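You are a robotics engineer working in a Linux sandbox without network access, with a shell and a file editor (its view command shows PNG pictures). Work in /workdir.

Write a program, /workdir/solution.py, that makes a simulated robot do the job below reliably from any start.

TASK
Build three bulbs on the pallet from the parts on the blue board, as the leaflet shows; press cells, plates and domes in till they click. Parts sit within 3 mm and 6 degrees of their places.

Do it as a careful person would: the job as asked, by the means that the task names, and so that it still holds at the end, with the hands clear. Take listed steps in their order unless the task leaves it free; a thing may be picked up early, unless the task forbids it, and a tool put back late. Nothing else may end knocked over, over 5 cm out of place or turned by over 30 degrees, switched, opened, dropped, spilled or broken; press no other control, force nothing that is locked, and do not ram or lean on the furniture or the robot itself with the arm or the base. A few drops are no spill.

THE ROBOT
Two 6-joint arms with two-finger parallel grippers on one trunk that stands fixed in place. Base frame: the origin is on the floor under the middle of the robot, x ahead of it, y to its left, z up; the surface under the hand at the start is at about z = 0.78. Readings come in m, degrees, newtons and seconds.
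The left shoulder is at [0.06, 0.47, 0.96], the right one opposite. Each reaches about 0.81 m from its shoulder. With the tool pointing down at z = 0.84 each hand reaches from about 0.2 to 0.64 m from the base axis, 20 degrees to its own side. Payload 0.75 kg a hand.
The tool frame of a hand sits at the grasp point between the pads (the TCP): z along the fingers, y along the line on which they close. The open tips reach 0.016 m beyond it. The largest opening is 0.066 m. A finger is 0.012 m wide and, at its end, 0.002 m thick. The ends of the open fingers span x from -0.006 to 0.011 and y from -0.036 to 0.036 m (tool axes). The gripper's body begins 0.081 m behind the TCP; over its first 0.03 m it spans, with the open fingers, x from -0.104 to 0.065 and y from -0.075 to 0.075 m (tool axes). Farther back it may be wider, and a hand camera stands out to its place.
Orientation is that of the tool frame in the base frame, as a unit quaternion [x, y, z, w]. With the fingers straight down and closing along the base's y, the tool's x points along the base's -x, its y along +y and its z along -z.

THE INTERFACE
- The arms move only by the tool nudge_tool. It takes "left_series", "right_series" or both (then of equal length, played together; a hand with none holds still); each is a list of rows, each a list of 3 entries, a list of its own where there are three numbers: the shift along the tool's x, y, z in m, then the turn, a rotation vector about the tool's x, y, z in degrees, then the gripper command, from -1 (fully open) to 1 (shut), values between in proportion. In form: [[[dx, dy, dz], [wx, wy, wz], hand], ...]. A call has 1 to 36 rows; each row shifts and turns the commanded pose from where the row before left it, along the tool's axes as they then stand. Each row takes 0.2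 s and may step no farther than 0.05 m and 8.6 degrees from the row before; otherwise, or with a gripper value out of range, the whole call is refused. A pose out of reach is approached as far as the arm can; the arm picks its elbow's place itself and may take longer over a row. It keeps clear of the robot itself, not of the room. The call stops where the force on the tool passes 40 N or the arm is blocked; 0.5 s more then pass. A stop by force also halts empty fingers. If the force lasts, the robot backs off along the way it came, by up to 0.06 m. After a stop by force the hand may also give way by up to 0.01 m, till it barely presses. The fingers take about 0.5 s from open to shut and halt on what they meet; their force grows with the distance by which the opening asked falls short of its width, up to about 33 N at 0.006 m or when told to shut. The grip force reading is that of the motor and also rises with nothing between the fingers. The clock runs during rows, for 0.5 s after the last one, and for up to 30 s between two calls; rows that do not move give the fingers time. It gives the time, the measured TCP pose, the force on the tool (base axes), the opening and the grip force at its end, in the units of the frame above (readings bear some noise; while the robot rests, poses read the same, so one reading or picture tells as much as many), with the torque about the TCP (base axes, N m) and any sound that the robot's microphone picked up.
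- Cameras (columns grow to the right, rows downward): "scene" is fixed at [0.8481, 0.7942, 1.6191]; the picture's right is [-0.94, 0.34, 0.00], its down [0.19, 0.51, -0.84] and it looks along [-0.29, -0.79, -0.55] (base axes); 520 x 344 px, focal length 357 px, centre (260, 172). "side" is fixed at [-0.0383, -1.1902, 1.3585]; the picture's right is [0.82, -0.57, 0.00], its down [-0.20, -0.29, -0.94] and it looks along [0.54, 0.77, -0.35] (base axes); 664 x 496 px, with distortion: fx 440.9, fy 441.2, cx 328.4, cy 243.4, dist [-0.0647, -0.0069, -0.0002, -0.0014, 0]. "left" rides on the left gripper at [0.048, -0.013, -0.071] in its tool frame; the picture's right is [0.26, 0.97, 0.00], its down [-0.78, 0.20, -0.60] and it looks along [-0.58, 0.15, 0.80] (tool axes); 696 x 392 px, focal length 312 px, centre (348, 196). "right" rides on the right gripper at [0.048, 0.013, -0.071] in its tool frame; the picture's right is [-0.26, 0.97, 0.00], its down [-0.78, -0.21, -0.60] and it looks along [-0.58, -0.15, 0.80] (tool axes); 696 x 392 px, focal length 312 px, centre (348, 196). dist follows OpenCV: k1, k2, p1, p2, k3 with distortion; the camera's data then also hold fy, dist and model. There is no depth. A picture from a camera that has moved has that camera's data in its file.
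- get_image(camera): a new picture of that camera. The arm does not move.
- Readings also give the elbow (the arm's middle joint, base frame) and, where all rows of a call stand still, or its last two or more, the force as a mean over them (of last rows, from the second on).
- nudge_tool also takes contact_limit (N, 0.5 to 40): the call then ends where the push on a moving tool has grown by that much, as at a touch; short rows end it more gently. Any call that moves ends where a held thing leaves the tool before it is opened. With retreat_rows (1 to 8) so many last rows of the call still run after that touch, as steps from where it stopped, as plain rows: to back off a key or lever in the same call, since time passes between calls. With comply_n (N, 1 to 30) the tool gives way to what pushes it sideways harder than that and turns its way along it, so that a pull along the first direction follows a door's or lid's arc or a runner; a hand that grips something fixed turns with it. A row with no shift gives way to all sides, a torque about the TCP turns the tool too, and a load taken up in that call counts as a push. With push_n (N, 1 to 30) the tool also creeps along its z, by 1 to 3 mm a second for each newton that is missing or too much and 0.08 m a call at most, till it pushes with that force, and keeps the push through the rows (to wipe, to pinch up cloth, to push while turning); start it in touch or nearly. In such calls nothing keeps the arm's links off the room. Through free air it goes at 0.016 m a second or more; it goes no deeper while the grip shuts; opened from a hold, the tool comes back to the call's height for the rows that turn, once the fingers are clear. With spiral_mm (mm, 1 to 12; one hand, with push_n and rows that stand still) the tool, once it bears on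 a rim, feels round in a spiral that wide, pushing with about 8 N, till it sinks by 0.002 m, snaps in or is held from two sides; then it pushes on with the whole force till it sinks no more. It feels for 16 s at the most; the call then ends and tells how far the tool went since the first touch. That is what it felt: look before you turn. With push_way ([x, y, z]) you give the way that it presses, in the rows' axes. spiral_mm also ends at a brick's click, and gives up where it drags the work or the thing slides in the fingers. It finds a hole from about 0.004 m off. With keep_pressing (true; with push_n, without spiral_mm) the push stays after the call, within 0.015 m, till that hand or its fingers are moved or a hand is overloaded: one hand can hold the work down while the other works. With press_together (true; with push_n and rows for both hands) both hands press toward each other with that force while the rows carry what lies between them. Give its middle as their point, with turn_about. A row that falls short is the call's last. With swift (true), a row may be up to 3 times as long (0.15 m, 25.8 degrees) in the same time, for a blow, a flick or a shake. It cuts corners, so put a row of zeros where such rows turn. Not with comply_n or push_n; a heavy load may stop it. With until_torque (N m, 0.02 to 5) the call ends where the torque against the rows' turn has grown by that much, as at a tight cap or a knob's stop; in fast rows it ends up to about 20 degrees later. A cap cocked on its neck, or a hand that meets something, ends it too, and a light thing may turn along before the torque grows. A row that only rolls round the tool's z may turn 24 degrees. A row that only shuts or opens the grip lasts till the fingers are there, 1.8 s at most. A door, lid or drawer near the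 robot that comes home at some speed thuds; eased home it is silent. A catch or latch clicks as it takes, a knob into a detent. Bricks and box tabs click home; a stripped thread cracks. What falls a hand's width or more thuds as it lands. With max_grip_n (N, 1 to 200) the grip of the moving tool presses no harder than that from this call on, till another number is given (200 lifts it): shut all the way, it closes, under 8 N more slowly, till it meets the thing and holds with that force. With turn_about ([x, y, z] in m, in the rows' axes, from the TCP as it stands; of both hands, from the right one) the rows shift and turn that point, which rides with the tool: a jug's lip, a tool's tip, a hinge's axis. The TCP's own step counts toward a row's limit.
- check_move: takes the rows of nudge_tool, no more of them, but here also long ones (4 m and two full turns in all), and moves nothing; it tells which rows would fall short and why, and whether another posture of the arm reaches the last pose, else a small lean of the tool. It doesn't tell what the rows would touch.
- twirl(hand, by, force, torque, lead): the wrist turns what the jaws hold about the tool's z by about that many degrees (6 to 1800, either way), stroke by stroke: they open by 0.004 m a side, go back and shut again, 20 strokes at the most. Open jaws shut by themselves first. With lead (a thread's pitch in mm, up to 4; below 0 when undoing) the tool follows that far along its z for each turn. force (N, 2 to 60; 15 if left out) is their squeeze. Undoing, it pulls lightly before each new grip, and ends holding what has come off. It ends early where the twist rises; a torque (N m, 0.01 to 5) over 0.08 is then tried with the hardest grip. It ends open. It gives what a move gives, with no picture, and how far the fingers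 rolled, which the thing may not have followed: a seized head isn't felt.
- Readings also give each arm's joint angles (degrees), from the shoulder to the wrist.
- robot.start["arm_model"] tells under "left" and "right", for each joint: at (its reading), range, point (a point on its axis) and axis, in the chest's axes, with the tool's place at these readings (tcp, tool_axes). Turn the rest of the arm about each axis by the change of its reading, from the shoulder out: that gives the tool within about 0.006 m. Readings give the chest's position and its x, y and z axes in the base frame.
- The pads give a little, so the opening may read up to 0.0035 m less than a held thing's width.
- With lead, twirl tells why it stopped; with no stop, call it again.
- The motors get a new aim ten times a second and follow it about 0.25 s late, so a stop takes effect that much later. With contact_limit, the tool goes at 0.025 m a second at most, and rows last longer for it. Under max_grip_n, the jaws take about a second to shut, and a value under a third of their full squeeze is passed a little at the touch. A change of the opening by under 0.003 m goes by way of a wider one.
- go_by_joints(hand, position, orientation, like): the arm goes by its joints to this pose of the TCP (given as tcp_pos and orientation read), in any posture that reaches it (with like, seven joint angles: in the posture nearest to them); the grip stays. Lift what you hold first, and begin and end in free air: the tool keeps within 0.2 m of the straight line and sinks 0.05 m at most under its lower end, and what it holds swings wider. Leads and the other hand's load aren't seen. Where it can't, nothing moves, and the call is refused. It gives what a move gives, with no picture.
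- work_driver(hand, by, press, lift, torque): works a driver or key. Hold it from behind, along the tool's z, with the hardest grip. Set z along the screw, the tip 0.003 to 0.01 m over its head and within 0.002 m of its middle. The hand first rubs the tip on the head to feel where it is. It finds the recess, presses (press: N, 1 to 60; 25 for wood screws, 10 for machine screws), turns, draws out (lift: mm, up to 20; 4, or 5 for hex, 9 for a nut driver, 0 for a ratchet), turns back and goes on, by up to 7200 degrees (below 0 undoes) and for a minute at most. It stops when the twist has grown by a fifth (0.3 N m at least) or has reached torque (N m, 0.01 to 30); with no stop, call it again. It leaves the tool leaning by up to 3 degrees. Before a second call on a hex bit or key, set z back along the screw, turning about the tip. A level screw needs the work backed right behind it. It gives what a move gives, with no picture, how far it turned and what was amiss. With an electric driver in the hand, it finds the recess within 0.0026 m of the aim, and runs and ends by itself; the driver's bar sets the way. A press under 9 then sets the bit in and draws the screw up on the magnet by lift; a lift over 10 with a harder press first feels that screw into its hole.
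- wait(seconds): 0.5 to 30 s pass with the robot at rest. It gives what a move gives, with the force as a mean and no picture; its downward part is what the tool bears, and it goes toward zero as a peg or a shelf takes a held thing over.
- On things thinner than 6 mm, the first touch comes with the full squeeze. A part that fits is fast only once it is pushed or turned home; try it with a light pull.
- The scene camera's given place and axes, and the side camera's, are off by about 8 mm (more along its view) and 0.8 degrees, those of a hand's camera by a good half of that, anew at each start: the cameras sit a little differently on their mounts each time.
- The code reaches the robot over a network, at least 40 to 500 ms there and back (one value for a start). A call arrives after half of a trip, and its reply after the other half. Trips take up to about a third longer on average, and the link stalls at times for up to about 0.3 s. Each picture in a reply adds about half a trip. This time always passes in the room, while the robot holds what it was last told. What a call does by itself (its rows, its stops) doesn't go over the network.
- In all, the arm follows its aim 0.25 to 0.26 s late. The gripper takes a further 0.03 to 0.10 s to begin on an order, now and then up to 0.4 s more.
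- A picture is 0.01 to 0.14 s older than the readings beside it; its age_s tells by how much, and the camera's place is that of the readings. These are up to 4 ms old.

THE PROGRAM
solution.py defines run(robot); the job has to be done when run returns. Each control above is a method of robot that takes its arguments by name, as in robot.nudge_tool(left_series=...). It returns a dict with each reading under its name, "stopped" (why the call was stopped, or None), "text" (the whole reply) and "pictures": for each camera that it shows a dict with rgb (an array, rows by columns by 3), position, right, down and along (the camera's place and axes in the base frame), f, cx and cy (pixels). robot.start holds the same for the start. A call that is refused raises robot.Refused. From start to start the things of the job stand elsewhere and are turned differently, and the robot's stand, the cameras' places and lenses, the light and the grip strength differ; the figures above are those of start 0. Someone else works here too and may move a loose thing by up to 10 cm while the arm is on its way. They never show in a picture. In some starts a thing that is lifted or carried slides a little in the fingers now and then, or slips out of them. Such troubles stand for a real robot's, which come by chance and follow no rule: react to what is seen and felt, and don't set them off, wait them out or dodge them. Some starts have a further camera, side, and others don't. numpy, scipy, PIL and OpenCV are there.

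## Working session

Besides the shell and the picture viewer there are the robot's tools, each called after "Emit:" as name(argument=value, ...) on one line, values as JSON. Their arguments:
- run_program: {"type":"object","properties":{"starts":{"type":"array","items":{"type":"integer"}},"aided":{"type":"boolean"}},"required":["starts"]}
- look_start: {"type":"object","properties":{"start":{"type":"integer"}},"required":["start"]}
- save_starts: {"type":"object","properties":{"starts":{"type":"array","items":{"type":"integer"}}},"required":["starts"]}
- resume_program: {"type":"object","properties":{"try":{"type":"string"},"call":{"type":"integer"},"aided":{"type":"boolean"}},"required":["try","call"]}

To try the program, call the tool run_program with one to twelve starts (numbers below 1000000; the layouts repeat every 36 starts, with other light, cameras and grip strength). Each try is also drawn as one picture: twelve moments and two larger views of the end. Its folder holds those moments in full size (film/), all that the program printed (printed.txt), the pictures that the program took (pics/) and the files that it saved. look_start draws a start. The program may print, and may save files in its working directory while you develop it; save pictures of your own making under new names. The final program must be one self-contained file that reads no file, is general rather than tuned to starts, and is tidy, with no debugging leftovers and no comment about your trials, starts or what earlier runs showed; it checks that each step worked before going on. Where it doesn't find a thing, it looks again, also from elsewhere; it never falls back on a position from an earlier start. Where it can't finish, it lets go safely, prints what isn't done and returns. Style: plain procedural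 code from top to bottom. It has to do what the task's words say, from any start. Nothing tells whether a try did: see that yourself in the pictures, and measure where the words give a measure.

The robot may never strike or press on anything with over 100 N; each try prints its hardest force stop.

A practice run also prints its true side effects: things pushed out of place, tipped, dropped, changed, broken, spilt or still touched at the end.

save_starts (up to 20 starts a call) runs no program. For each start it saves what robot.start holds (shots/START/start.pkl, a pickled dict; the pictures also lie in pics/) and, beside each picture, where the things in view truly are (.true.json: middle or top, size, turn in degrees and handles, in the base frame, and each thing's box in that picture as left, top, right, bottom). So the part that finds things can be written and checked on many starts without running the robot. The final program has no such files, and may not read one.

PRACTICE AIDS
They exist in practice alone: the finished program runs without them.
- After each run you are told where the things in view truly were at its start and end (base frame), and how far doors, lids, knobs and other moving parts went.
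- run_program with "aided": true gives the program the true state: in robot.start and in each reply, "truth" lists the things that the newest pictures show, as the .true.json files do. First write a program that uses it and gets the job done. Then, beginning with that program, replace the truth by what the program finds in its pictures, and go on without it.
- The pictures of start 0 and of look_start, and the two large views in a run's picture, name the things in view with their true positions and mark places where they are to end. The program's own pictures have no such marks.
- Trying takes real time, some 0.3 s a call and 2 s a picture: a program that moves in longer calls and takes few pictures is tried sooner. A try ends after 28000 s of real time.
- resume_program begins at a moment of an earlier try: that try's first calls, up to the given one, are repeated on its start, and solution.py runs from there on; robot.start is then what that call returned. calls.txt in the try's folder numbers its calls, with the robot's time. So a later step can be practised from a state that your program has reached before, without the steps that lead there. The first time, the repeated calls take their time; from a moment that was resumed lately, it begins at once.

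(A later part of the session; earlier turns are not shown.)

```bash
cd /workdir && cat src/4_plan.py src/5_go.py
```

```text
# ---------------------------------------------------------------- keeping clear

def box_points(low, high, step):
    """Points on the faces of a box."""
    grid = np.stack(np.meshgrid(*[np.linspace(a, b, int((b - a) / step) + 2) for a, b in zip(low, high)]), -1)
    return grid[((grid == low) | (grid == high)).any(-1)]


# The gripper in the tool's frame: its carriage, its two cameras and its wrist; and one finger.
GRIPPER_BODY = np.vstack([box_points((-0.03, -0.075, -0.1), (0.03, 0.075, -0.055), 0.02),
                          box_points((0.04, -0.035, -0.095), (0.065, 0.035, -0.065), 0.02),
                          box_points((-0.108, -0.03, -0.135), (-0.055, 0.03, -0.085), 0.02),
                          box_points((-0.035, -0.04, -0.24), (0.035, 0.04, -0.12), 0.035)])
FINGER = np.vstack([(1 - share) * corners[:4] + share * corners[4:] for share in np.linspace(0, 1, 7)
                    for corners in (FINGER_WEDGE, (FINGER_WEDGE + FINGER_WEDGE[[2, 3, 1, 0, 6, 7, 5, 4]]) / 2)])
# The table, the board, and what stands behind and beside the work: the belt's things, the press, the trays.
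FURNITURE = np.array([((-0.16, -9, 0), (9, 9, MAT_Z)),
                      ((-BOARD_HALF[0], -BOARD_HALF[1], 0), (*BOARD_HALF, BOARD_Z)),
                      ((0.315, -9, 0), (9, 9, 0.9)), ((0.22, -9, 0), (9, -0.22, 0.87)), ((0.29, -9, 0), (9, -0.1, 9)),
                      ((-0.16, -9, 0), (9, -0.57, 0.85)), ((-0.16, 0.62, 0), (9, 9, 0.87))])
# The slab that the robot's arms stand on, in the robot's frame.
SLAB = ((-9, -0.6, 0), (0.195, 0.6, 0.84))


def gripper_points(width):
    finger = FINGER + [0, width / 2, 0]
    return np.vstack([GRIPPER_BODY, finger, finger * [1, -1, 1]])


def socket_top(job, socket):
    return apply(job["pallet"], SOCKETS[socket])


def gaps(job, points, skip=(), furniture=FURNITURE):
    """About how far each point is from the nearest thing, the parts to be skipped aside."""
    gap = np.min([gap_to_box(points, *box) for box in furniture] + [
        gap_to_leaflet(job["leaflet"], points), gap_to_box(apply(inverse(job["left"]["base"]), points), *SLAB)], axis=0)
    low = points[..., 2] < 0.96
    if low.any():
        spots = points[low]
        bounds = spots.min(0) - 0.09, spots.max(0) + 0.09
        near = [gap[low], gap_to_box(apply(inverse(job["pallet"]), spots) - [PALLET_X, 0, 0],
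                                     (-PALLET_HALF[0], -PALLET_HALF[1], 0), (*PALLET_HALF, PALLET_Z))]
        posts = HOLDERS + [(top[:2], SOCKET_RADII[0], top[2]) for top in apply(job["pallet"], SOCKETS)]
        near += [np.maximum(np.hypot(spots[:, 0] - x, spots[:, 1] - y) - radius, spots[:, 2] - top)
                 for (x, y), radius, top in posts if bounds[0][0] < x < bounds[1][0] and bounds[0][1] < y < bounds[1][1]]
        near += [gap_to_part(part, spots) for part in job["parts"]
                 if not any(part is other for other in skip) and gap_to_box(middle(part), *bounds) < 0]
        gap[low] = np.min(near, axis=0)
    return gap


def room_for(job, tool, width, skip):
    """The room that is left at a pose of the tool and on the way to it, beyond a margin that grows
    from the tips on. The margin shrinks if one survey after the other has found no way to go on."""
    points = gripper_points(width)
    margins = np.minimum(0.0015 + 0.08 * (FINGERTIP[2] - points[:, 2]), 0.012) / max(job["surveys"], 1)
    return (gaps(job, apply(tool, [points, points - 0.02 * UP]), skip) - margins).min()


# ---------------------------------------------------------------- ways to hold the parts

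HOVER = 0.045


def make_grasp(kind, spot, depth, lean, widths, grip, force, reads):
    """Fingers that move along the part's y at a spot of it, lean about that line and reach so deep past it;
    their openings before and after, the grip that takes hold and its force, and what opening then reads."""
    axes = pointing(0, lean)
    tip = np.array(spot) + depth * axes[:, 2]
    return {"kind": kind, "tool": pose(tip - axes @ FINGERTIP, axes), "spot": np.array(spot), "lean": lean,
            "width": widths[0], "release": widths[1], "grip": grip, "force": force, "reads": reads}


# A housing is held by fingers spread inside its mouth, or by its neck; a plate by its capacitor.
GRASPS = ([make_grasp("housing", (0.00032 * lean, 0, 0.053), 0, lean, (0.002, 0.002), -1, 200, (0.026, 0.06))
           for lean in (-20, -10, 0, 10, 20, 30)]
          + [make_grasp("housing", (0, 0, 0.042), 0.002, lean, (0.064, 0.064), 1, 20, (0.033, 0.056))
             for lean in (-90, -75, -65, 65, 75, 90)]
          + [make_grasp("cell", (0, 0, 0.06), 0.003, lean, (0.04, 0.032), 1, 200, (0.015, 0.027))
             for lean in (-75, -60, -45, -30, -15, 0, 15, 30, 45, 60, 75)]
          + [make_grasp("cell", (0, 0, height), 0.003, lean, (0.036, 0.032), 1, 200, (0.015, 0.027))
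             for height in (0.012, 0.036, 0.056) for lean in (-88, 88)]
          + [make_grasp("plate", (0, 0, 0.0088), 0.003, lean, (0.026, 0.026), 1, 200, (0.007, 0.013))
             for lean in (-30, -15, 0, 15, 30, 45)]
          + [make_grasp("dome", DOME_CENTRE, -0.007, lean, (FULL_OPENING, FULL_OPENING), 1, 15, (0.052, 0.0652))
             for lean in (-30, -15, 0, 15, 30, 45)]
          + [make_grasp("press", (0, 0, 0.004 * abs(np.sin(np.radians(lean)))), 0, lean, (0, 0), 1, 200, ())
             for lean in (-30, -15, 0, 15, 30, 42, 52)])
SPINS = np.array([pose(rotation=turn([0, 0, spin])) for spin in range(0, 360, 10)])


def backed_off(tool, distance=HOVER):
    return shifted(tool, -distance * tool[:3, 2])


def strain(arm, tools):
    """What it costs the arm to work at poses: it is least exact when stretched or near its limits."""
    reach, twist, bend, roll = posture(arm, tools)
    excesses = np.array([(reach - 0.51) / 0.035, (0.25 - reach) / 0.03, (abs(twist) - 40) / 40, (35 - bend) / 10,
                         (bend - 108) / 8, (abs(roll) - 130) / 20, abs(roll) / 150,
                         angle_between(tools[..., :3, 2], -UP) / 45])
    return np.where(reachable(arm, tools), (np.maximum(excesses, 0) ** 2).sum(0), np.inf)


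def awkwardness(job, part, grasp, tools):
    """What speaks against a grasp at its spins round a part: one finger lower than the other, a finger on
    a cell's circuit board, spreading in a housing that can slide away, and failures there before."""
    cost = (grasp["lean"] / 90) ** 2 + 6 * tools[:, 2, 1] ** 2 + np.where(tools[:, 2, 2] < -0.15, 0, np.inf)
    if part.get("sided"):
        cost += 3 * SPINS[:, 1, 0] ** 2
    if grasp["grip"] < 0 and tilt(part["pose"]) > 45:
        cost += 8
    for failed in job["failed"]:
        cost += 3 * ((length(tools[:, :3, 3] - failed[:3, 3]) < 0.02) & (abs(tools[:, :3, 1] @ failed[:3, 1]) > 0.9))
    return cost


def working_poses(job, part, skip, width="width"):
    """For each hand and grasp, the cheapest pose of the tool at a part that can be reached,
    left again and is clear of everything: {(hand, number of the grasp): (cost, pose, part)}."""
    best = {}
    for number, grasp in enumerate(GRASPS):
        for hand in HANDS if grasp["kind"] == part["kind"] else ():
            tools = part["pose"] @ SPINS @ grasp["tool"]
            costs = strain(job[hand], tools) + awkwardness(job, part, grasp, tools)
            costs[~reachable(job[hand], shifted(tools, 0.03 * UP), stretch=0.597)] = np.inf
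            least = 20
            for k in np.argsort(costs):
                if costs[k] >= least:
                    break
                room = room_for(job, tools[k], grasp[width], skip)
                cost = costs[k] + 4 * max(1 - room / 0.006, 0) ** 2
                if room > 0 and cost < least:
                    least, best[hand, number] = cost, (cost, tools[k], part)
    return best


# ---------------------------------------------------------------- planning a move

# The height of each part's foot in a finished bulb.
SEAT_Z = {"housing": 0.813, "cell": 0.803, "plate": 0.879, "dome": 0.883}
RELAY_COST = 5.0
LYING_TILT = {"housing": 73, "cell": 92}


def seated(job, kind=None):
    return [part for part in job["parts"] if "socket" in part and kind in (None, part["kind"])]


def loose(job, kind):
    return [part for part in job["parts"] if "socket" not in part and part["kind"] == kind]


def open_sockets(job, kind):
    return [socket for socket in range(3) if all(part["socket"] != socket for part in seated(job, kind))]


def kind_due(job):
    """The kind of part whose turn it is; None once all are in."""
    return next((kind for kind in KINDS if open_sockets(job, kind)), None)


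def seat(job, kind, socket):
    """Where a part belongs in one of the bulbs."""
    return {"kind": kind, "pose": pose([*socket_top(job, socket)[:2], SEAT_Z[kind]]), "socket": socket}


def squatters(job, kind, socket):
    """The loose parts of a kind that lie askew on their seat in a bulb."""
    return [part for part in loose(job, kind) if overlap(part, seat(job, kind, socket))]


def seat_poses(job, kind, socket):
    """The poses in which a part can be let go at its seat; a cell drops the last of the way."""
    target = seat(job, kind, socket)
    if kind == "cell":
        target["pose"] = shifted(target["pose"], 0.017 * UP)
    return working_poses(job, target, squatters(job, kind, socket), "release")


def least_cost(poses):
    return min([cost for cost, _, _ in poses.values()], default=np.inf)


def cheapest(picks, puts):
    """The cheapest hand and grasp that serve both ends of a move."""
    moves = [{"cost": picks[key][0] + puts[key][0], "hand": key[0], "grasp": GRASPS[key[1]], "pick": picks[key][1],
              "part": picks[key][2], "put": puts[key][1], "target": puts[key][2]} for key in picks if key in puts]
    return min(moves, key=lambda option: option["cost"], default={"cost": np.inf})


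def free_spots(job, part, attitude, spacing):
    """Poses of a part in this attitude on the bare board with room around, the roomiest in each stretch of it."""
    kind = part["kind"]
    body = apply(attitude, np.r_[surface(kind, 32), surface(kind, 32) * [0.5, 0.5, 1]][::3])
    base = body[body[:, 2] < body[:, 2].min() + 0.002]
    xs, ys = np.meshgrid(np.arange(-0.12, 0.121, 0.01), np.arange(-0.36, 0.361, 0.012))
    places = np.stack([xs, ys, np.full_like(xs, BOARD_Z - min(body[:, 2].min(), 0))], -1).reshape(-1, 3)
    places = places[on_board(places[:, None] + base, -0.012).all(1)]
    places = places[gaps(job, places[:, None] + body[::40], [part], furniture=[]).min(1) > 0.005]
    rooms = gaps(job, places[:, None] + body, [part], furniture=[]).min(1)
    spots = []
    for k in np.argsort(-rooms):
        if rooms[k] > 0.005 and all(length(places[k] - spot["pose"][:3, 3]) > spacing for spot in spots):
            spots.append({"kind": kind, "pose": shifted(attitude, places[k]), "room": rooms[k]})
    return spots


def relay_poses(job, part, spots, puts):
    """The poses in which to leave a part at one of these spots; their cost includes taking it on from there."""
    best = {}
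    for spot in spots:
        there = working_poses(job, spot, [part])
        onward = cheapest(there, puts)["cost"] + 3 * max(1 - spot["room"] / 0.015, 0) + RELAY_COST
        for key, (cost, tool, _) in there.items():
            if cost + onward < best.get(key, (np.inf,))[0]:
                best[key] = (cost + onward, tool, spot)
    return best


def plan_relay(job, part, picks, puts):
    """The cheapest move to a free spot from which the part can go on to its seat. One that lies
    and is hard to stand up where it is, is first laid down elsewhere."""
    stands = relay_poses(job, part, free_spots(job, part, np.eye(4), 0.055), puts)
    plans = [cheapest(picks, stands)]
    if plans[0]["cost"] > 4 * RELAY_COST and part["kind"] in LYING_TILT and tilt(part["pose"]) > 30:
        attitudes = [pose(rotation=turn([0, 0, yaw]) @ turn([0, LYING_TILT[part["kind"]], 0])) for yaw in range(0, 360, 30)]
        spots = [spot for attitude in attitudes for spot in free_spots(job, part, attitude, 0.12)]
        plans.append(cheapest(picks, relay_poses(job, part, spots, stands)))
    return min(plans, key=lambda plan: plan["cost"])


def plan_move(job, kind):
    """The next move that brings a part of this kind into or nearer to its seat; the hardest seat comes first."""
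    parts, sockets = loose(job, kind), open_sockets(job, kind)
    parts, sockets = next(((squatters(job, kind, socket), [socket]) for socket in sockets
                           if squatters(job, kind, socket)), (parts, sockets))
    picks = [working_poses(job, part, [part]) for part in parts]
    puts = [seat_poses(job, kind, socket) for socket in sockets]
    direct = [[cheapest(pick, put) for put in puts] for pick in picks]
    pairs = zip(*linear_sum_assignment([[min(option["cost"], 15) for option in row] for row in direct]))
    for i, j in sorted(pairs, key=lambda pair: -least_cost(puts[pair[1]])):
        best = dict(direct[i][j], target=seat(job, kind, sockets[j]))
        if best["cost"] > RELAY_COST + 4 and picks[i] and puts[j]:
            best = min(best, plan_relay(job, parts[i], picks[i], puts[j]), key=lambda option: option["cost"])
        if best["cost"] < np.inf:
            return best
    return None


def plan_rescue(job, kind):
    """A move that fetches a later part from where the seated parts of this kind would shut it in."""
    others = [part for part in job["parts"] if "socket" in part or part["kind"] != kind]
    later = dict(job, parts=others + [seat(job, kind, socket) for socket in open_sockets(job, kind)])
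    for part in others:
        if "socket" in part or length(middle(part) - socket_top(job, 1)) > 0.25:
            continue
        now = working_poses(job, part, [part])
        if least_cost(working_poses(later, part, [part])) > least_cost(now) + 4:
            crowded = dict(later, parts=later["parts"] + loose(job, kind))
            plan = plan_relay(crowded, part, now, seat_poses(later, part["kind"], 1))
            if plan["cost"] < np.inf:
                return plan
    return None
# ---------------------------------------------------------------- getting about

def crossing(arm, start, end):
    """Readings on the straight way between two, with the wrist's joints turning evenly."""
    first, last = wrist_state(arm, start), wrist_state(arm, end)
    count = int(max(np.linalg.norm(end[:3, 3] - start[:3, 3]) / 0.035, np.linalg.norm(last[3:] - first[3:]) / 7)) + 2
    return [within_reach(arm, pose(place, tool_axes(arm, state)), 0.597)
            for place, state in zip(np.linspace(start[:3, 3], end[:3, 3], count), np.linspace(first, last, count))]


def carried_points(job, hand):
    """Points on the gripper and on what it holds, in the tool's frame."""
    held = job[hand]["held"]
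    load = apply(held["pose"], surface(held["kind"], 8)) if held else np.zeros((0, 3))
    return np.r_[gripper_points(max(opening(job, hand), (1 - job[hand]["grip"]) * FULL_OPENING / 2)), load]


def travel(job, hand, target):
    """Rise, cross over as low as is safe and come down to the target. False if the arm was stopped."""
    arm = job[hand]
    ends = read_pose(job["reply"], hand), pose_to_read(arm, target)
    points, options = carried_points(job, hand), []
    for height in np.arange(min(end[2, 3] for end in ends), 1.12, 0.015):
        path = crossing(arm, *[shifted(end, UP * max(height - end[2, 3], 0)) for end in ends])
        gap = gaps(job, np.array([apply(true_pose(arm, read), points) for read in path])).min()
        options.append((min(gap, 0.022) - 0.02 * height, path))
        if gap > 0.022:
            break
    path = max(options, key=lambda option: option[0])[1]
    return follow(job, hand, line(ends[0], path[0], 0.025) + path + path[-1:] + line(path[-1], ends[1], 0.018))


def park(job, hand):
    arm = job[hand]
    place = apply(arm["base"], arm["shoulder"] + [0.22, 0, 0.12])
    if np.linalg.norm(tool_pose(job, hand)[:3, 3] - place) > 0.04:
        travel(job, hand, pose(place, pointing(outward(arm, place))))


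def make_way_for(job, hand):
    park(job, HANDS[1 - HANDS.index(hand)])


# ---------------------------------------------------------------- looking

def viewing_pose(arm, target, distance, slant, yaw):
    """The tool's pose that shows the target just above the fingertips, seen at this slant."""
    axes = pointing(yaw, slant - 20)
    return pose(target - distance * pointing(yaw, slant)[:, 2] - axes @ arm["read_mount"][:3, 3], axes)


def viewing_poses(job, spots, height, count):
    """Poses of the hands, drawn anew each time, that together show these spots best and from all sides."""
    random, options, gains = job["random"], [], []
    for hand in HANDS:
        arm = job[hand]
        for target in random.choice(spots, 12 * count + 150):
            slant, yaw = random.uniform(0, 40), 0.7 * outward(arm, target) + random.uniform(-50, 50)
            tool = viewing_pose(arm, target, height / np.cos(np.radians(slant)), slant, yaw)
            if strain(arm, tool) < 10 and gaps(job, apply(tool, gripper_points(FULL_OPENING)[::5])).min() > height / 6:
                view = dict(arm["lens"], frame=tool @ arm["mount"])
                rays = spots - view["frame"][:3, 3]
                sharpness = sample(view["free"], project(view, spots)) * (height / np.linalg.norm(rays, axis=1)) ** 3
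                gains.append(sharpness[:, None, None] * (np.eye(3) - unit(rays)[:, :, None] * unit(rays)[:, None]))
                options.append((hand, tool))
    known, chosen = 0.1 * np.eye(3), []
    while options and len(chosen) < count:
        best = np.argmin((np.linalg.det(known + np.array(gains)) ** -0.15).sum(1))
        known = known + gains.pop(best)
        chosen.append(options.pop(best))
    return sorted(chosen, key=lambda option: (option[0], -option[1][1, 3]))


def overview_poses(job):
    xs, ys = np.meshgrid(*[np.arange(*span, 0.05) for span in WORK_AREA])
    spots = np.stack([xs, ys, np.full_like(xs, 0.81)], -1).reshape(-1, 3)
    return viewing_poses(job, spots[gap_to_leaflet(job["leaflet"], spots) > 0], 0.33, 20)


def clear_of(view, parts):
    """The mask of the pixels that neither the fingers nor these parts hide."""
    hidden = np.zeros_like(view["free"])
    for part in parts:
        points = apply(part["pose"], surface(part["kind"]))
        if ((points - view["frame"][:3, 3]) @ view["frame"][:3, 2]).min() > 0.005:
            fill_hull(hidden, project(view, points))
    return view["free"] * (1 - cv2.dilate(hidden, np.ones((7, 7), np.uint8)))


def in_world(view, arm, held):
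    return dict(held, pose=view["frame"] @ inverse(arm["mount"]) @ held["pose"])


def look(job, hand):
    """Take a picture with a hand's camera, and learn from the landmarks in it."""
    arm = job[hand]
    view = snapshot(job, hand)
    view["clear"] = clear_of(view, job["parts"] + ([in_world(view, arm, arm["held"])] if arm["held"] else []))
    allow_drift(arm, 0.0003, 0.03)
    view["fit"] = learn_errors(arm, [view], np.r_[BOARD_MARKS, pallet_marks(job["pallet"])], (6, 4, 2))
    add_colours(view, arm["board"])
    return view


def tour(job, poses, shoot=look):
    """Take a picture at each of these poses."""
    views = []
    for hand, tool in poses:
        make_way_for(job, hand)
        job[hand]["grip"] = -1.0
        travel(job, hand, tool)
        views.append(shoot(job, hand))
    return views


def look_closely(job, place):
    return tour(job, viewing_poses(job, np.r_[circle(place, 0.035, 8), [place + 0.035 * UP]], 0.2, 3))


# ---------------------------------------------------------------- taking stock

def follow_pallet(job, views):
    """Measure where the pallet stands on the board; what is seated on it has moved along."""
    pallet = job["pallet"]
    for reach in (9, 6, 4, 2):
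        centre, normal, pull = apply(pallet, SOCKETS[1]), np.diag([4e4, 4e4, 0.1]), np.zeros(3)
        for view in views_of(views, centre, 0.1):
            misses, found, jacobian = landmark_misses(view, pallet_marks(pallet), reach)
            swing = np.r_[np.radians(cross(UP, view["frame"][:3, 3] - centre)), UP]
            jacobian, weights = np.c_[jacobian[:, :2], jacobian @ swing], found * trust(misses, reach)
            normal, pull = normal + jacobian.T @ (weights[:, None] * jacobian), pull + jacobian.T @ (weights * misses)
        x, y, yaw = np.linalg.solve(normal, pull)
        pallet = shifted(turned_about(centre, yaw * UP) @ pallet, [x, y, 0])
    for part in seated(job):
        part["pose"] = pallet @ inverse(job["pallet"]) @ part["pose"]
    job["pallet"] = pallet


def is_in_seat(part, seat_pose):
    """A dome is nearly a ball, so only its centre counts."""
    point, lean = (DOME_CENTRE, 0) if part["kind"] == "dome" else (np.zeros(3), tilt(part["pose"]))
    miss = apply(part["pose"], point) - apply(seat_pose, point)
    return length(miss[:2]) < 0.004 and abs(miss[2]) < 0.004 and lean < 6


def peering_into(view, housing):
    """The picture with all of a housing masked out but what its mouth shows."""
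    hidden = np.zeros_like(view["free"])
    fill_hull(hidden, project(view, apply(housing["pose"], surface("housing"))))
    fill_hull(hidden, project(view, apply(housing["pose"], circle(BORE[0][-2] * UP, BORE[1][-2], 24))), 0)
    return dict(view, free=view["free"] * (1 - hidden))


def fit_on_seat(job, kind, socket, views):
    """The best fit of a part that is in its seat in a bulb, or lies askew on it."""
    target = seat(job, kind, socket)["pose"]
    views = views_of(views, apply(target, SHAPES[kind]["middle"]))[:6]
    if kind == "cell":
        views = [peering_into(view, seat(job, "housing", socket)) for view in views]
    raised = shifted(target, (0.02 if kind == "cell" else 0.007) * UP)
    guesses = [target] + [raised @ turned_about(0.01 * UP, 15 * way) for way in spokes(8)]
    fits = [fit_part(kind, guess, views, reaches) for guess in guesses for reaches in ((10, 7, 5, 3, 2, 2), (4, 3, 2, 2))]
    part = dict(max(fits, key=merit), views=views)
    if is_in_seat(part, target):
        part.update(pose=target, socket=socket, home=kind == "housing")
    return part


def take_stock(job, views, least):
    """Replace all that is known of the loose parts by what these pictures show with at least this merit."""
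    wanted, due = {kind: 3 - len(seated(job, kind)) for kind in KINDS}, kind_due(job)
    found = [part for socket in open_sockets(job, due) for part in [fit_on_seat(job, due, socket, views)]
             if merit(part) > 0.65]
    found += [part for part in find_parts(job, views, wanted, seated(job) + found) if merit(part) > least]
    job["parts"] = seated(job) + [part for kind in KINDS
                                  for part in [part for part in found if part["kind"] == kind][:wanted[kind]]]


def sort_out(job, views):
    """Take stock from an overview, and look more closely at what is unsure or may hide in a bulb."""
    follow_pallet(job, views)
    take_stock(job, views, 0.4)
    due = kind_due(job)
    unsure = [part for kind in KINDS for part in loose(job, kind) if merit(part) < 0.75]
    if due and sum(merit(part) > 0.75 for part in loose(job, due)) < len(open_sockets(job, due)):
        unsure += [seat(job, due, socket) for socket in open_sockets(job, due)]
    if unsure:
        take_stock(job, views + [view for part in unsure for view in look_closely(job, middle(part))], 0.6)
    job["in doubt"] = False


def survey(job):
    """Look over the whole work area anew, from other places than the last time."""
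    sort_out(job, tour(job, overview_poses(job)))


def calibrate_hand(job, hand, poses):
    """Calibrate a hand on the board. Gives the pictures that it took, or none if it failed."""
    views = tour(job, [option for option in poses if option[0] == hand], snapshot)
    travel(job, hand, max(views, key=lambda view: (blueness(view) > 0.12).sum())["tool"])
    set_grip(job, hand, 0.0)
    views.append(snapshot(job, hand))
    if not calibrate(job[hand], views):
        return []
    job[hand]["board"] = board_colour(views)
    for view in views:
        add_colours(view, job[hand]["board"])
    return views


def set_up(job):
    """Find the board, calibrate both hands on it and find what is on it. False if the board is not found."""
    start = job["robot"].start
    scene = make_view(start["pictures"]["scene"], picture_pose(start["pictures"]["scene"]))
    board = find_board([scene] + [job[hand]["lens"] for hand in HANDS])
    for hand in HANDS:
        job[hand]["base"] = inverse(board)
    poses, overview = overview_poses(job), []
    for hand in HANDS:
        views = calibrate_hand(job, hand, poses) or calibrate_hand(job, hand, overview_poses(job))
        if not views:
            return False
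        overview += views
    job["leaflet"] = find_leaflet(overview)
    sort_out(job, overview)
    return True
```

```bash
cd /workdir && cat src/6_do.py src/7_run.py; cat dbg.py
```

```text
# ---------------------------------------------------------------- picking up

def aligned(frame, onto):
    """The frame moved onto another's origin and axis, with as little spin as can be."""
    return pose(onto[:3, 3], turn_onto(frame[:3, 2], onto[:3, 2]) @ frame[:3, :3])


def forget(job, part):
    job["parts"] = [other for other in job["parts"] if other is not part]


def refit(part, view):
    """Sharpen a part's pose with a new picture, or follow it if it has been shifted a little.
    False if the picture does not show the part there."""
    kind, views = part["kind"], [view] + part.get("views", [])[:5]
    stayed = fit_part(kind, part["pose"], views, (5, 3, 2, 2), (0.002, 0.002, 0.001, 3, 3, 3))
    here = merit(fit_part(kind, stayed["pose"], [view], (2, 2), (0.0004, 0.0004, 0.0004, 0.5, 0.5, 0.5)))
    moved = max([fit_part(kind, part["pose"], [view], reaches, (0.005, 0.005, 0.0004, 1, 1, 5))
                 for reaches in ((25, 16, 12, 8, 5, 3, 2, 2), (9, 5, 3, 2, 2))], key=merit)
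    if max(here, merit(moved)) < 0.55:
        return False
    part.update(level_on_pad(dict(stayed, views=views) if here > 0.75 * merit(moved) else dict(moved, views=[view])))
    return True


def take_hold(job, hand):
    """Shut on a part or spread in it. A housing creeps off fingers that spread hard, so those then ease."""
    grasp = job[hand]["held"]["grasp"]
    set_grip(job, hand, grasp["grip"], max_grip_n=grasp["force"])
    if grasp["grip"] < 0:
        set_grip(job, hand, grip_for(opening(job, hand) + 0.0015))


def is_holding(job, hand):
    """Whether the fingers halt where the part is; eased ones have to feel for it."""
    if job[hand]["held"]["grasp"]["grip"] < 0:
        take_hold(job, hand)
    return fingers_halted(job, hand)


def fingers_halted(job, hand):
    low, high = job[hand]["held"]["grasp"]["reads"]
    return low < opening(job, hand) < high


def check_hold(job, hand):
    """Measure how the part sits in the fingers; False if the picture does not show that.
    The part is taken to have slid only if that fits clearly better."""
    held = job[hand]["held"]
    view = dict(look(job, hand), frame=job[hand]["mount"])
    swing = 0.5 if held["kind"] == "dome" else 6
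    fits = [fit_part(held["kind"], held["pose"], [view], reaches, (shift, 0.0007, shift, swing, swing, swing),
                     held["grasp"]["spot"])
            for shift, reaches in ((0.001, (4, 3, 2, 2)), (0.003, (12, 8, 5, 3, 2, 2)), (0.006, (30, 20, 12, 7, 4, 2, 2)))]
    fit = held["fit"] = max(fits, key=lambda fit: merit(fit) + 0.08 * (fit is fits[0]))
    if merit(fit) > 0.4:
        held["pose"] = fit["pose"]
    return merit(fit) > 0.4


def let_go(job, hand, width):
    """Stop pushing, bring the fingers to this opening and draw them back."""
    arm, read = job[hand], read_pose(job["reply"], hand)
    arm.update(held=None, slack=np.zeros(6))
    send(job, hand, rows_along(arm, read, [read]) + still_rows(2, arm["grip"]) + still_rows(3, grip_for(width)))
    clear = shifted(backed_off(tool_pose(job, hand), 0.01), 0.01 * UP)
    move(job, hand, clear, shifted(backed_off(clear, 0.025), 0.015 * UP), pace=0.008)


def grip_part(job, plan):
    """Bring the fingers round the part, where it was last seen, and take hold. True if they then halt on it."""
    hand, grasp, part = plan["hand"], plan["grasp"], plan["part"]
    tool = aligned(plan["pick"] @ inverse(grasp["tool"]), part["pose"]) @ grasp["tool"]
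    if not settle(job, hand, tool, FINGERTIP, tool[:3, 2], (0.0013, 0.0015), 11):
        return False
    job[hand]["held"] = {"kind": part["kind"], "pose": inverse(tool_pose(job, hand)) @ part["pose"], "grasp": grasp}
    take_hold(job, hand)
    return fingers_halted(job, hand)


def lift(job, hand):
    """Lift what is held. A housing's neck tapers, so there the opening tells how far it has slid."""
    held = job[hand]["held"]
    if not move(job, hand, shifted(tool_pose(job, hand), 0.04 * UP), pace=0.007) or not fingers_halted(job, hand):
        return False
    if held["kind"] == "housing" and held["grasp"]["grip"] > 0:
        height = np.interp(opening(job, hand) / 2 + 0.0005, *SHAPES["housing"]["corners"].T)
        held["pose"] = held["pose"] @ pose(UP * max(0.0465 - height, 0))
    return True


def pick_up(job, plan):
    """Look at the part once more, grip it and lift it. True if it is then in the hand."""
    hand, grasp, part = plan["hand"], plan["grasp"], plan["part"]
    job[hand]["grip"] = grip_for(grasp["width"])
    expected = apply(part["pose"], grasp["spot"][2] * UP)
    if travel(job, hand, backed_off(plan["pick"])) and refit(part, look(job, hand)):
        if length(apply(part["pose"], grasp["spot"][2] * UP) - expected) > 0.008:
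            return False
        if grip_part(job, plan) and lift(job, hand):
            forget(job, part)
            check_hold(job, hand)
            return True
        let_go(job, hand, grasp["width"])
    job["failed"].append(plan["pick"])
    job["in doubt"] = True
    return False


# ---------------------------------------------------------------- putting down

RIM_Z = SEAT_Z["housing"] + SHAPES["housing"]["height"]
# For each kind of part, how high its foot is when it is lined up just clear of its seat, when it
# has surely entered it and at the deepest that it is to go in the fingers; and the most force to use.
FITTING = {"housing": (0.826, 0.8185, 0.815, 3), "cell": (0.827, 0.8195, 0.817, 2),
           "plate": (0.888, 0, 0.875, 11), "dome": (0.889, 0, 0.879, 11)}
# Where to aim, one try after the other, if a part does not go in.
AIMS = np.r_[np.zeros((2, 3)), 0.0015 * spokes(3), -0.0025 * spokes(3)]
PRESS_HEIGHT = {"cell": 0.073, "plate": 0.015, "dome": 0.04}


def held_pose(job, hand):
    return tool_pose(job, hand) @ job[hand]["held"]["pose"]


def tool_for(job, plan, height):
    """The tool's pose at which the held part stands as its target does, over where it is aimed and at this height."""
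    held = job[plan["hand"]]["held"]["pose"]
    place = pose([*plan["aim"][:2], height], plan["target"]["pose"][:3, :3])
    return aligned(plan["put"] @ held, place) @ inverse(held)


def lower(job, plan, height, within, tries, free=True):
    hand = plan["hand"]
    return settle(job, hand, tool_for(job, plan, height), job[hand]["held"]["pose"][:3, 3], -UP, within, tries, free)


def press(job, hand, target, point, most):
    """Press a point of the tool down to its place at the target, the harder the longer it is held up,
    till it is there or something clicks."""
    clicks, force, before = job["clicks"], 2.0, np.inf
    for _ in range(16):
        height = -miss_at(job, hand, target, point)[2]
        force, before = force * (1.55 if height > before - 0.0007 else 1), height
        if height < 0 or force > 1.1 * most or not bear_down(job, hand, target, point, force) or job["clicks"] > clicks:
            break


def bring_over(job, plan):
    """Carry the part to just above its target, and measure its hold again there. False if that fails."""
    hand, target = plan["hand"], plan["target"]
    height = target["pose"][2, 3]
    if "socket" in target:
        height = SOCKETS[0][2] if target["kind"] == "housing" else RIM_Z
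    if not travel(job, hand, tool_for(job, plan, height + 0.02)) or not fingers_halted(job, hand):
        return False
    return check_hold(job, hand) or is_holding(job, hand)


def put_in(job, plan):
    """Lower the held part to its target; press a plate or a dome till it clicks. True if it may be let go."""
    hand, kind, clicks = plan["hand"], plan["target"]["kind"], job["clicks"]
    if "socket" not in plan["target"]:
        if lower(job, plan, plan["aim"][2] + 0.005, (0.002, 0.002), 8):
            lower(job, plan, plan["aim"][2] - 0.001, (0.003, 0.001), 3, free=False)
        return True
    clear, entered, deepest, force = FITTING[kind]
    lower(job, plan, clear, (0.001, 0.0016), 11)
    lower(job, plan, max(deepest, SEAT_Z[kind] + 0.002), (0.003, 0.002), 1, free=False)
    if job["clicks"] == clicks and fingers_halted(job, hand):
        press(job, hand, tool_for(job, plan, deepest), job[hand]["held"]["pose"][:3, 3], force)
    return job["clicks"] > clicks or held_pose(job, hand)[2, 3] < entered


def check_housing(job, part):
    """See whether a housing that has been let go stands squarely in its socket."""
    fit = fit_on_seat(job, "housing", part["socket"], look_closely(job, middle(part)))
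    forget(job, part)
    if merit(fit) > 0.6:
        job["parts"].append(fit)
    else:
        job["in doubt"] = True


def try_target(job, plan):
    """Try the held part at its target, aiming a little differently after each miss, till it is in or lost.
    A housing sits ever worse in the fingers, so it is soon left in its socket's mouth to be taken anew."""
    hand, is_housing = plan["hand"], plan["target"]["kind"] == "housing"
    for attempt in range(len(AIMS)):
        plan["aim"] = plan["target"]["pose"][:3, 3] + AIMS[job["misses"] % len(AIMS)]
        if not fingers_halted(job, hand):
            break
        if bring_over(job, plan):
            job["misses"] = 0 if put_in(job, plan) else job["misses"] + 1
            stretched = not reachable(job[hand], tool_pose(job, hand), stretch=0.565)
            if job["misses"] == 0 or is_housing and (attempt >= 3 or stretched):
                break


def put_down(job, plan):
    """Put the held part at its target, let go and see where it has come to rest."""
    hand, target, clicks = plan["hand"], plan["target"], job["clicks"]
    try_target(job, plan)
    lost = not fingers_halted(job, hand)
    part = dict(target, pose=aligned(held_pose(job, hand), target["pose"]), sided=plan["part"].get("sided"))
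    in_housing = target["kind"] == "cell" and "socket" in target and not lost
    let_go(job, hand, opening(job, hand) + 0.007 if in_housing else plan["grasp"]["width"])
    part["home"] = job["clicks"] > clicks
    if lost and not part["home"]:
        job["in doubt"] = True
        return
    job["parts"].append(part)
    if "socket" in part:
        if part["kind"] == "housing":
            check_housing(job, part)
    elif not refit(part, look(job, hand)):
        job["in doubt"] = not any(refit(part, view) for view in look_closely(job, middle(part)))


def press_home(job, part):
    """Press on a part's top with shut fingers. If it does not click, it counts as loose again,
    unless it has now been seen in its seat and pressed three times."""
    top = shifted(seat(job, part["kind"], part["socket"])["pose"], PRESS_HEIGHT[part["kind"]] * UP)
    poses = working_poses(job, {"kind": "press", "pose": top}, [part])
    clicks = job["clicks"]
    if poses:
        (hand, _), (_, tool, _) = min(poses.items(), key=lambda item: item[1][0])
        make_way_for(job, hand)
        job[hand]["grip"] = 1.0
        if travel(job, hand, shifted(tool, 0.026 * UP)):
            settle(job, hand, shifted(tool, 0.004 * UP), FINGERTIP, -UP, (0.0015, 0.002), 7)
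            press(job, hand, shifted(tool, -0.013 * UP), FINGERTIP, 18)
            move(job, hand, shifted(tool, 0.036 * UP), pace=0.01)
        job["failed"] += [tool] * (job["clicks"] == clicks)
    job["pressed"].append((part["kind"], part["socket"]))
    if job["clicks"] == clicks and job["pressed"].count(job["pressed"][-1]) >= 3 and "support" in part:
        print(f"The {part['kind']} of bulb {part['socket'] + 1} is in its seat, but no click was heard.")
        job["clicks"] += 1
    part["home"] = job["clicks"] > clicks
    if not part["home"]:
        del part["socket"]
        job["in doubt"] = True


def straighten(job, dome, centre):
    """Take a bulb that sticks askew in its socket by its dome, whose centre is seen here, and stand it upright."""
    target = seat(job, "dome", dome["socket"])
    seen = {"kind": "dome", "pose": pose(centre - DOME_CENTRE)}
    plan = cheapest(*[working_poses(job, part, [dome]) for part in (seen, target)])
    if plan["cost"] == np.inf:
        return
    hand = plan["hand"]
    plan.update(put=plan["pick"], aim=target["pose"][:3, 3])
    make_way_for(job, hand)
    job[hand]["grip"] = -1.0
    travel(job, hand, backed_off(plan["pick"]))
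    look(job, hand)
    if grip_part(job, plan):
        lower(job, plan, held_pose(job, hand)[2, 3], (0.0015, 0.003), 5, free=False)
        press(job, hand, tool_for(job, plan, SEAT_Z["dome"] - 0.001), job[hand]["held"]["pose"][:3, 3], 5)
    let_go(job, hand, FULL_OPENING)
# ---------------------------------------------------------------- the job

def step(job):
    """Do the next thing that is to be done. False if there is none, or no way to do it is found."""
    clicked = [part for part in seated(job) if part["home"] and part["kind"] != "housing"]
    if len(clicked) > max(job["clicks"], 0):
        clicked[-1]["home"] = False
    for part in seated(job):
        if not part["home"]:
            press_home(job, part)
            return True
    kind = kind_due(job)
    if kind is None:
        return False
    plan = None
    if not job["in doubt"] and loose(job, kind):
        plan = plan_rescue(job, kind) or plan_move(job, kind)
    if plan is None:
        job["surveys"] += 1
        if job["surveys"] > 4:
            return False
        survey(job)
        return True
    make_way_for(job, plan["hand"])
    if pick_up(job, plan):
        job["surveys"] = 0
        put_down(job, plan)
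    return True


def inspect(job):
    """Look at the finished bulbs and straighten those that stand askew. Gives the domes that are not seen in place."""
    doubtful = seated(job, "dome")
    for attempt in range(4):
        spots = np.vstack([circle(middle(dome), 0.03, 6) for dome in doubtful])
        views = tour(job, viewing_poses(job, spots, 0.2, 2 + len(doubtful)))
        fits = [(dome, fit_on_seat(job, "dome", dome["socket"], views)) for dome in doubtful]
        doubtful = [dome for dome, fit in fits if merit(fit) < 0.5 or "socket" not in fit]
        askew = [(dome, fit) for dome, fit in fits if merit(fit) > 0.5 and "socket" not in fit]
        if not doubtful or attempt == 3:
            break
        for dome, fit in askew:
            straighten(job, dome, apply(fit["pose"], DOME_CENTRE))
        doubtful = seated(job, "dome") if askew else doubtful
    return doubtful


def set_down_anywhere(job, hand):
    """Lower what a hand still holds till it rests on something, and let go."""
    held = job[hand]["held"]
    drop = apply(held_pose(job, hand), surface(held["kind"]))[:, 2].min() - MAT_Z
    for down in np.arange(0, drop, 0.015):
        if not settle(job, hand, shifted(tool_pose(job, hand), -min(0.015, drop - down) * UP), FINGERTIP, -UP,
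                      (0.01, 0.002), 3, free=False):
            break
    let_go(job, hand, held["grasp"]["release"])


def build(job):
    """Build the bulbs as far as can be. Gives what is not done."""
    if not set_up(job):
        return ["the board was not found"]
    for _ in range(60):
        if not step(job):
            break
    missing = [f"bulb {socket + 1} has no {kind} clicked in" for kind in KINDS for socket in range(3)
               if not any(part["socket"] == socket and part["home"] for part in seated(job, kind))]
    return missing or [f"bulb {dome['socket'] + 1} is not seen upright in its socket" for dome in inspect(job)]


def new_job(robot):
    return {"robot": robot, "reply": robot.start, "random": np.random.default_rng(0), "clicks": 0, "surveys": 0,
            "misses": 0, "in doubt": False, "parts": [], "failed": [], "pressed": [], "pallet": np.eye(4),
            "leaflet": leaflet_pose(0.15, 0, 0), **{hand: new_arm(robot.start, hand) for hand in HANDS}}


def run(robot):
    job = new_job(robot)
    try:
        undone = build(job)
    except robot.Refused as refusal:
        undone = [f"the work was broken off, as a move was refused ({refusal})"]
    for hand in HANDS:
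        if job[hand]["held"]:
            set_down_anywhere(job, hand)
        park(job, hand)
    print("Not done: " + "; ".join(undone) if undone else "All three bulbs are built.")
"""development harness: logs, checkpoints and truth comparison round core.py"""
import core,pickle,time,sys,os,resource
from core import *
np.set_printoptions(precision=1,suppress=True,linewidth=170,floatmode='fixed')
NAMES={'white housing':'housing','wired cell':'cell','light plate':'plate','opal dome':'dome'}
LOG=open('log.txt','w')
def log(*a): print(*a,file=LOG,flush=True)
class Counted:
    def __init__(s,robot,n=0): s.r=robot;s.n=n;s.start=robot.start;s.truth=robot.start.get('truth');s.Refused=robot.Refused;s.pics=0;s.t=0
    def __getattr__(s,k):
        f=getattr(s.r,k)
        def g(**a):
            if s.n>=S.get('cap',800): raise SystemError('call cap')
            r=f(**a);s.n+=1;s.t=r.get('t',s.t)
            if k=='get_image': s.truth=r.get('truth');s.pics+=1;jumps(s.truth,r)
            if r.get('stopped') or r.get('heard'): log('      call',s.n,k,{q:v for q,v in a.items() if 'series' not in q and q!='push_way'},'stopped:',r.get('stopped'),'heard:',r.get('heard'))
            if 'out of reach' in r.get('text',''): log('      call',s.n,'REACH',r['text'].split('arm can:')[1].split('\n')[0][:110])
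            return r
        return g
S={}
def jumps(T,r):
    seen=S.setdefault('seen',{})
    for t in T or []:
        if 'centre' not in t or 'b0' not in S or not (t['name'] in NAMES or t['name'] in('bulb pallet','blue kit board','bulb leaflet')): continue
        c=np.array(t['centre'])-S['b0'];L=seen.setdefault(t['name'],[]);job=S.get('job')
        if job and any(job[h]['held'] and np.linalg.norm(tool_pose(job,h)[:3,3]-c)<.075 for h in HANDS): continue
        if not any(np.linalg.norm(c-d)<(.006 if t['name'] in NAMES else .0025) for d in L):
            L.append(c)
            if job and not (t['name'] in NAMES and np.hypot(*(np.array(SOCKETS)-c)[:,:2].T).min()<.003): log('      NEW',t['name'],c*1000,'tilt',t['tilt'],'yaw',t['yaw'])
def truth_of(job,part):
    T=job['robot'].truth
    if not T or 'b0' not in S: return ''
    m=middle(part) if part['kind']!='cell' else apply(part['pose'],UP*.037)
    L=[t for t in T if NAMES.get(t['name'])==part['kind']]
    if not L: return 'no truth'
    t=min(L,key=lambda t:np.linalg.norm(np.array(t['centre'])-S['b0']-m))
    return 'err %s tilt %.1f/%d foot %.0f'%((m-(np.array(t['centre'])-S['b0']))*1000,tilt(part['pose']),t['tilt'],t['foot_top_z'][0]*1000)
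def wrap(name):
    def deco(f):
        old=getattr(core,name)
        setattr(core,name,lambda *a,**k:f(old,*a,**k))
    return deco
def checkpoint(job):
    n=job['robot'].n;j={k:v for k,v in job.items() if k not in('reply','robot')};j['reply']={k:v for k,v in job['reply'].items() if k!='pictures'}
    j['parts']=[dict(p) for p in job['parts']]
    for p in j['parts']:
        ids=[]
        for v in p.get('views',[]):
            if 'file' not in v:
                S['nv']=S.get('nv',0)+1;v['file']=os.path.abspath('view_%d_%d.pkl'%(n,S['nv']))
                pickle.dump({k:x for k,x in v.items() if k not in('masks','white','blue','clear')},open(v['file'],'wb'))
            ids.append(v['file'])
        p['views']=ids
    pickle.dump((j,S.get('b0')),open('ck_%d.pkl'%n,'wb'))
def load_ck(path,views=True):
    job,S['b0']=pickle.load(open(path,'rb'));cache={}
    for p in job['parts']:
        if not views: p['views']=[]
        for f in p['views']:
            if f not in cache: cache[f]=v=pickle.load(open(f,'rb'));add_colours(v,job[v['hand']]['board'])
        p['views']=[cache[f] for f in p['views']]
    if S['b0'] is None: del S['b0']
    return job
@wrap('step')
def _(old,job):
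    checkpoint(job);log('STEP call',job['robot'].n,'t %.0f'%job['robot'].t,'cpu %.0f'%time.process_time());S['job']=job
    return old(job)
@wrap('take_stock')
def _(old,job,views,least):
    old(job,views,least);S['job']=job
    log('stock',' | '.join('%s %s t%.0f m%.2f'%(p['kind'][0],(middle(p)[:2]*1000).round().astype(int),tilt(p['pose']),merit(p)) for p in job['parts'] if 'socket' not in p))
    for name,L in S.get('seen',{}).items():
        for c in L if name in NAMES and 'first' not in S else []:
            if not any(p['kind']==NAMES[name] and np.linalg.norm(middle(p)-c)<.012 for p in job['parts']): log('  MISSED',name,c*1000)
    S['first']=1
@wrap('pick_up')
def _(old,job,plan):
    g=plan['grasp'];t=plan['target']
    log('  PLAN',plan['hand'],g['kind'],'w%.0f lean %d h%.0f cost %.1f'%(g['width']*1000,g['lean'],g['spot'][2]*1000,plan['cost']),'from',plan['part']['pose'][:3,3]*1000,'t%.0f'%tilt(plan['part']['pose']),'to',t.get('socket',t['pose'][:3,3]*1000),'t%.0f'%tilt(t['pose']),'wrist',np.array(posture(job[plan['hand']],plan['pick']))*[1000,1,1,1],np.array(posture(job[plan['hand']],plan['put']))*[1000,1,1,1])
    r=old(job,plan);log('  picked',r);return r
@wrap('look')
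def _(old,job,hand):
    e=tool_pose(job,hand);v=old(job,hand);S['last']=v
    log('    look pic',job['robot'].pics,'call',job['robot'].n,'marks',v.get('fit'),'shift',step_between(e,tool_pose(job,hand))[:3]*1000);return v
@wrap('refit')
def _(old,part,view,*a,**k):
    p=part['pose'];r=old(part,view,*a,**k)
    log('    refit',part['kind'],r,'merit %.2f'%(merit(part) if 'support' in part else 0),'moved',step_between(p,aligned(p,part['pose']))*[1000,1000,1000,1,1,1],'foot',part['pose'][:3,3]*1000,truth_of(S['job'],part));return r
@wrap('check_hold')
def _(old,job,hand):
    h=job[hand]['held'];p=h['pose'];r=old(job,hand);w=dict(h,pose=held_pose(job,hand))
    log('    hold pic %d merit %.2f seen %d open %.1f'%(job['robot'].pics,merit(h['fit']),h['fit']['seen'],opening(job,hand)*1000),'moved',step_between(p,aligned(p,h['pose']))*[1000,1000,1000,1,1,1],truth_of(job,w));return r
@wrap('settle')
def _(old,job,hand,target,point,*a,**k):
    n=job['robot'].n;S['trace']=[miss_at(job,hand,target,point)];r=old(job,hand,target,point,*a,**k)
    R=turn([0,0,outward(job[hand],target[:3,3])]);log('    trace',' '.join('%.1f,%.1f,%.1f'%tuple(m[:3]@R*1000) for m in S['trace']))
    log('    settle',r,job['robot'].n-n,'calls miss',miss_at(job,hand,target,point)*[1000,1000,1000,1,1,1],'z %.1f'%(apply(tool_pose(job,hand),point)[2]*1000));return r
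@wrap('travel')
def _(old,job,hand,target):
    r=old(job,hand,target);m=miss_at(job,hand,target,FINGERTIP);S.setdefault('arr',[]).append(length(m[:3]))
    log('    arrive',hand[0],m*[1000,1000,1000,1,1,1],'bias',job[hand]['bias']);return r
@wrap('advance')
def _(old,job,hand,target,point,*a,**k):
    r=old(job,hand,target,point,*a,**k);S.setdefault('trace',[]).append(miss_at(job,hand,target,point));return r
@wrap('bear_down')
def _(old,job,hand,target,point,force):
    r=old(job,hand,target,point,force);R=turn([0,0,outward(job[hand],tool_pose(job,hand)[:3,3])])
    log('    bear',force,'miss',miss_at(job,hand,target,point)[:3]@R*1000,'F',np.array(job['reply'][hand+'_ft_force'])@R);return r
@wrap('put_in')
def _(old,job,plan):
    r=old(job,plan);log('  PUT',plan['target']['kind'],'aim',(plan['aim']-plan['target']['pose'][:3,3])[:2]*1000,r,'foot',(held_pose(job,plan['hand'])-plan['target']['pose'])[:3,3]*1000,'open %.1f'%(opening(job,plan['hand'])*1000));return r
@wrap('fit_on_seat')
def _(old,job,kind,socket,views):
    iis=core.is_in_seat;core.is_in_seat=lambda q,t:(S.update(raw=dict(q)),iis(q,t))[1]
    r=old(job,kind,socket,views);core.is_in_seat=iis;p=dict(r,pose=S['raw']['pose']);log('    onseat',kind,socket,'views',len(p['views']),'merit %.2f'%merit(p),'socket' in p,(p['pose']-seat(job,kind,socket)['pose'])[:3,3]*1000,'tilt %.1f'%tilt(p['pose']),truth_of(job,p) if merit(p)>.6 and 'robot' in job else '');return r
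@wrap('look_closely')
def _(old,job,place):
    log('  CLOSE',place*1000,'from pic',job['robot'].pics+1);return old(job,place)
@wrap('press_home')
def _(old,job,part):
    old(job,part);log('  PRESS',part['kind'],part['home'])
@wrap('survey')
def _(old,job):
    log('  SURVEY from pic',job['robot'].pics+1);old(job)
@wrap('inspect')
def _(old,job):
    checkpoint(job);log('INSPECT call',job['robot'].n,'from pic',job['robot'].pics+1);return old(job)
@wrap('straighten')
def _(old,job,dome,centre):
    log('  STRAIGHTEN',dome['socket'],centre*1000);return old(job,dome,centre)
@wrap('follow_pallet')
def _(old,job,views):
    old(job,views);log('  pallet',(apply(job['pallet'],SOCKETS[1])-SOCKETS[1])[:2]*1000,'yaw %.2f'%turn_vector(job['pallet'][:3,:3])[2])
@wrap('calibrate')
def _(old,arm,views):
    r=old(arm,views);log('  calibrate',r,arm['errors'][:6]);return r
@wrap('set_grip')
def _(old,job,hand,grip,**k):
    r=old(job,hand,grip,**k)
    if k: log('    grip %.1f'%(opening(job,hand)*1000))
    return r
def upgrade(job):
    job.setdefault('misses',0);job.setdefault('failed',[]);job.setdefault('pressed',[]);job.setdefault('random',np.random.default_rng(0));job.setdefault('surveys',0);job.setdefault('in doubt',False)
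    for h in HANDS:
        if 'lens' not in job[h]:
            v=dict(rgb=np.zeros((392,696,3),np.uint8),f=312.,centre=np.array([347.5,195.5]));v['free']=free_of_fingers(v,job[h]['mount'],.066);job[h]['lens']=v
def summary(job):
    print('END',' '.join('%s%d'%(k[0],sum(bool(p.get('home')) for p in seated(job,k))) for k in KINDS),'calls',job['robot'].n,'t %.0f cpu %.0f'%(job['robot'].t,time.process_time()),'MB',resource.getrusage(resource.RUSAGE_SELF).ru_maxrss//1024)
def run(robot,resume=None,steps=None):
    if steps:
        st=core.step;c=iter(range(99));core.step=lambda job:st(job) if next(c)<steps else checkpoint(job) or log('STOP call',job['robot'].n)
    T=robot.start.get('truth')
    if T and not resume: S['b0']=np.array([t for t in T if t['name']=='blue kit board'][0]['centre'][:2]+[0]);jumps(T,None);log('board',S['b0']*1000)
    if resume:
        job=load_ck('/workdir/runs/%s/ck_%d.pkl'%resume);job['robot']=Counted(robot,resume[1]);S['job']=job
        upgrade(job);core.new_job=lambda r:job;core.set_up=lambda j:True
    try: core.run(Counted(robot))
    finally:
        if 'job' in S: summary(S['job'])
```

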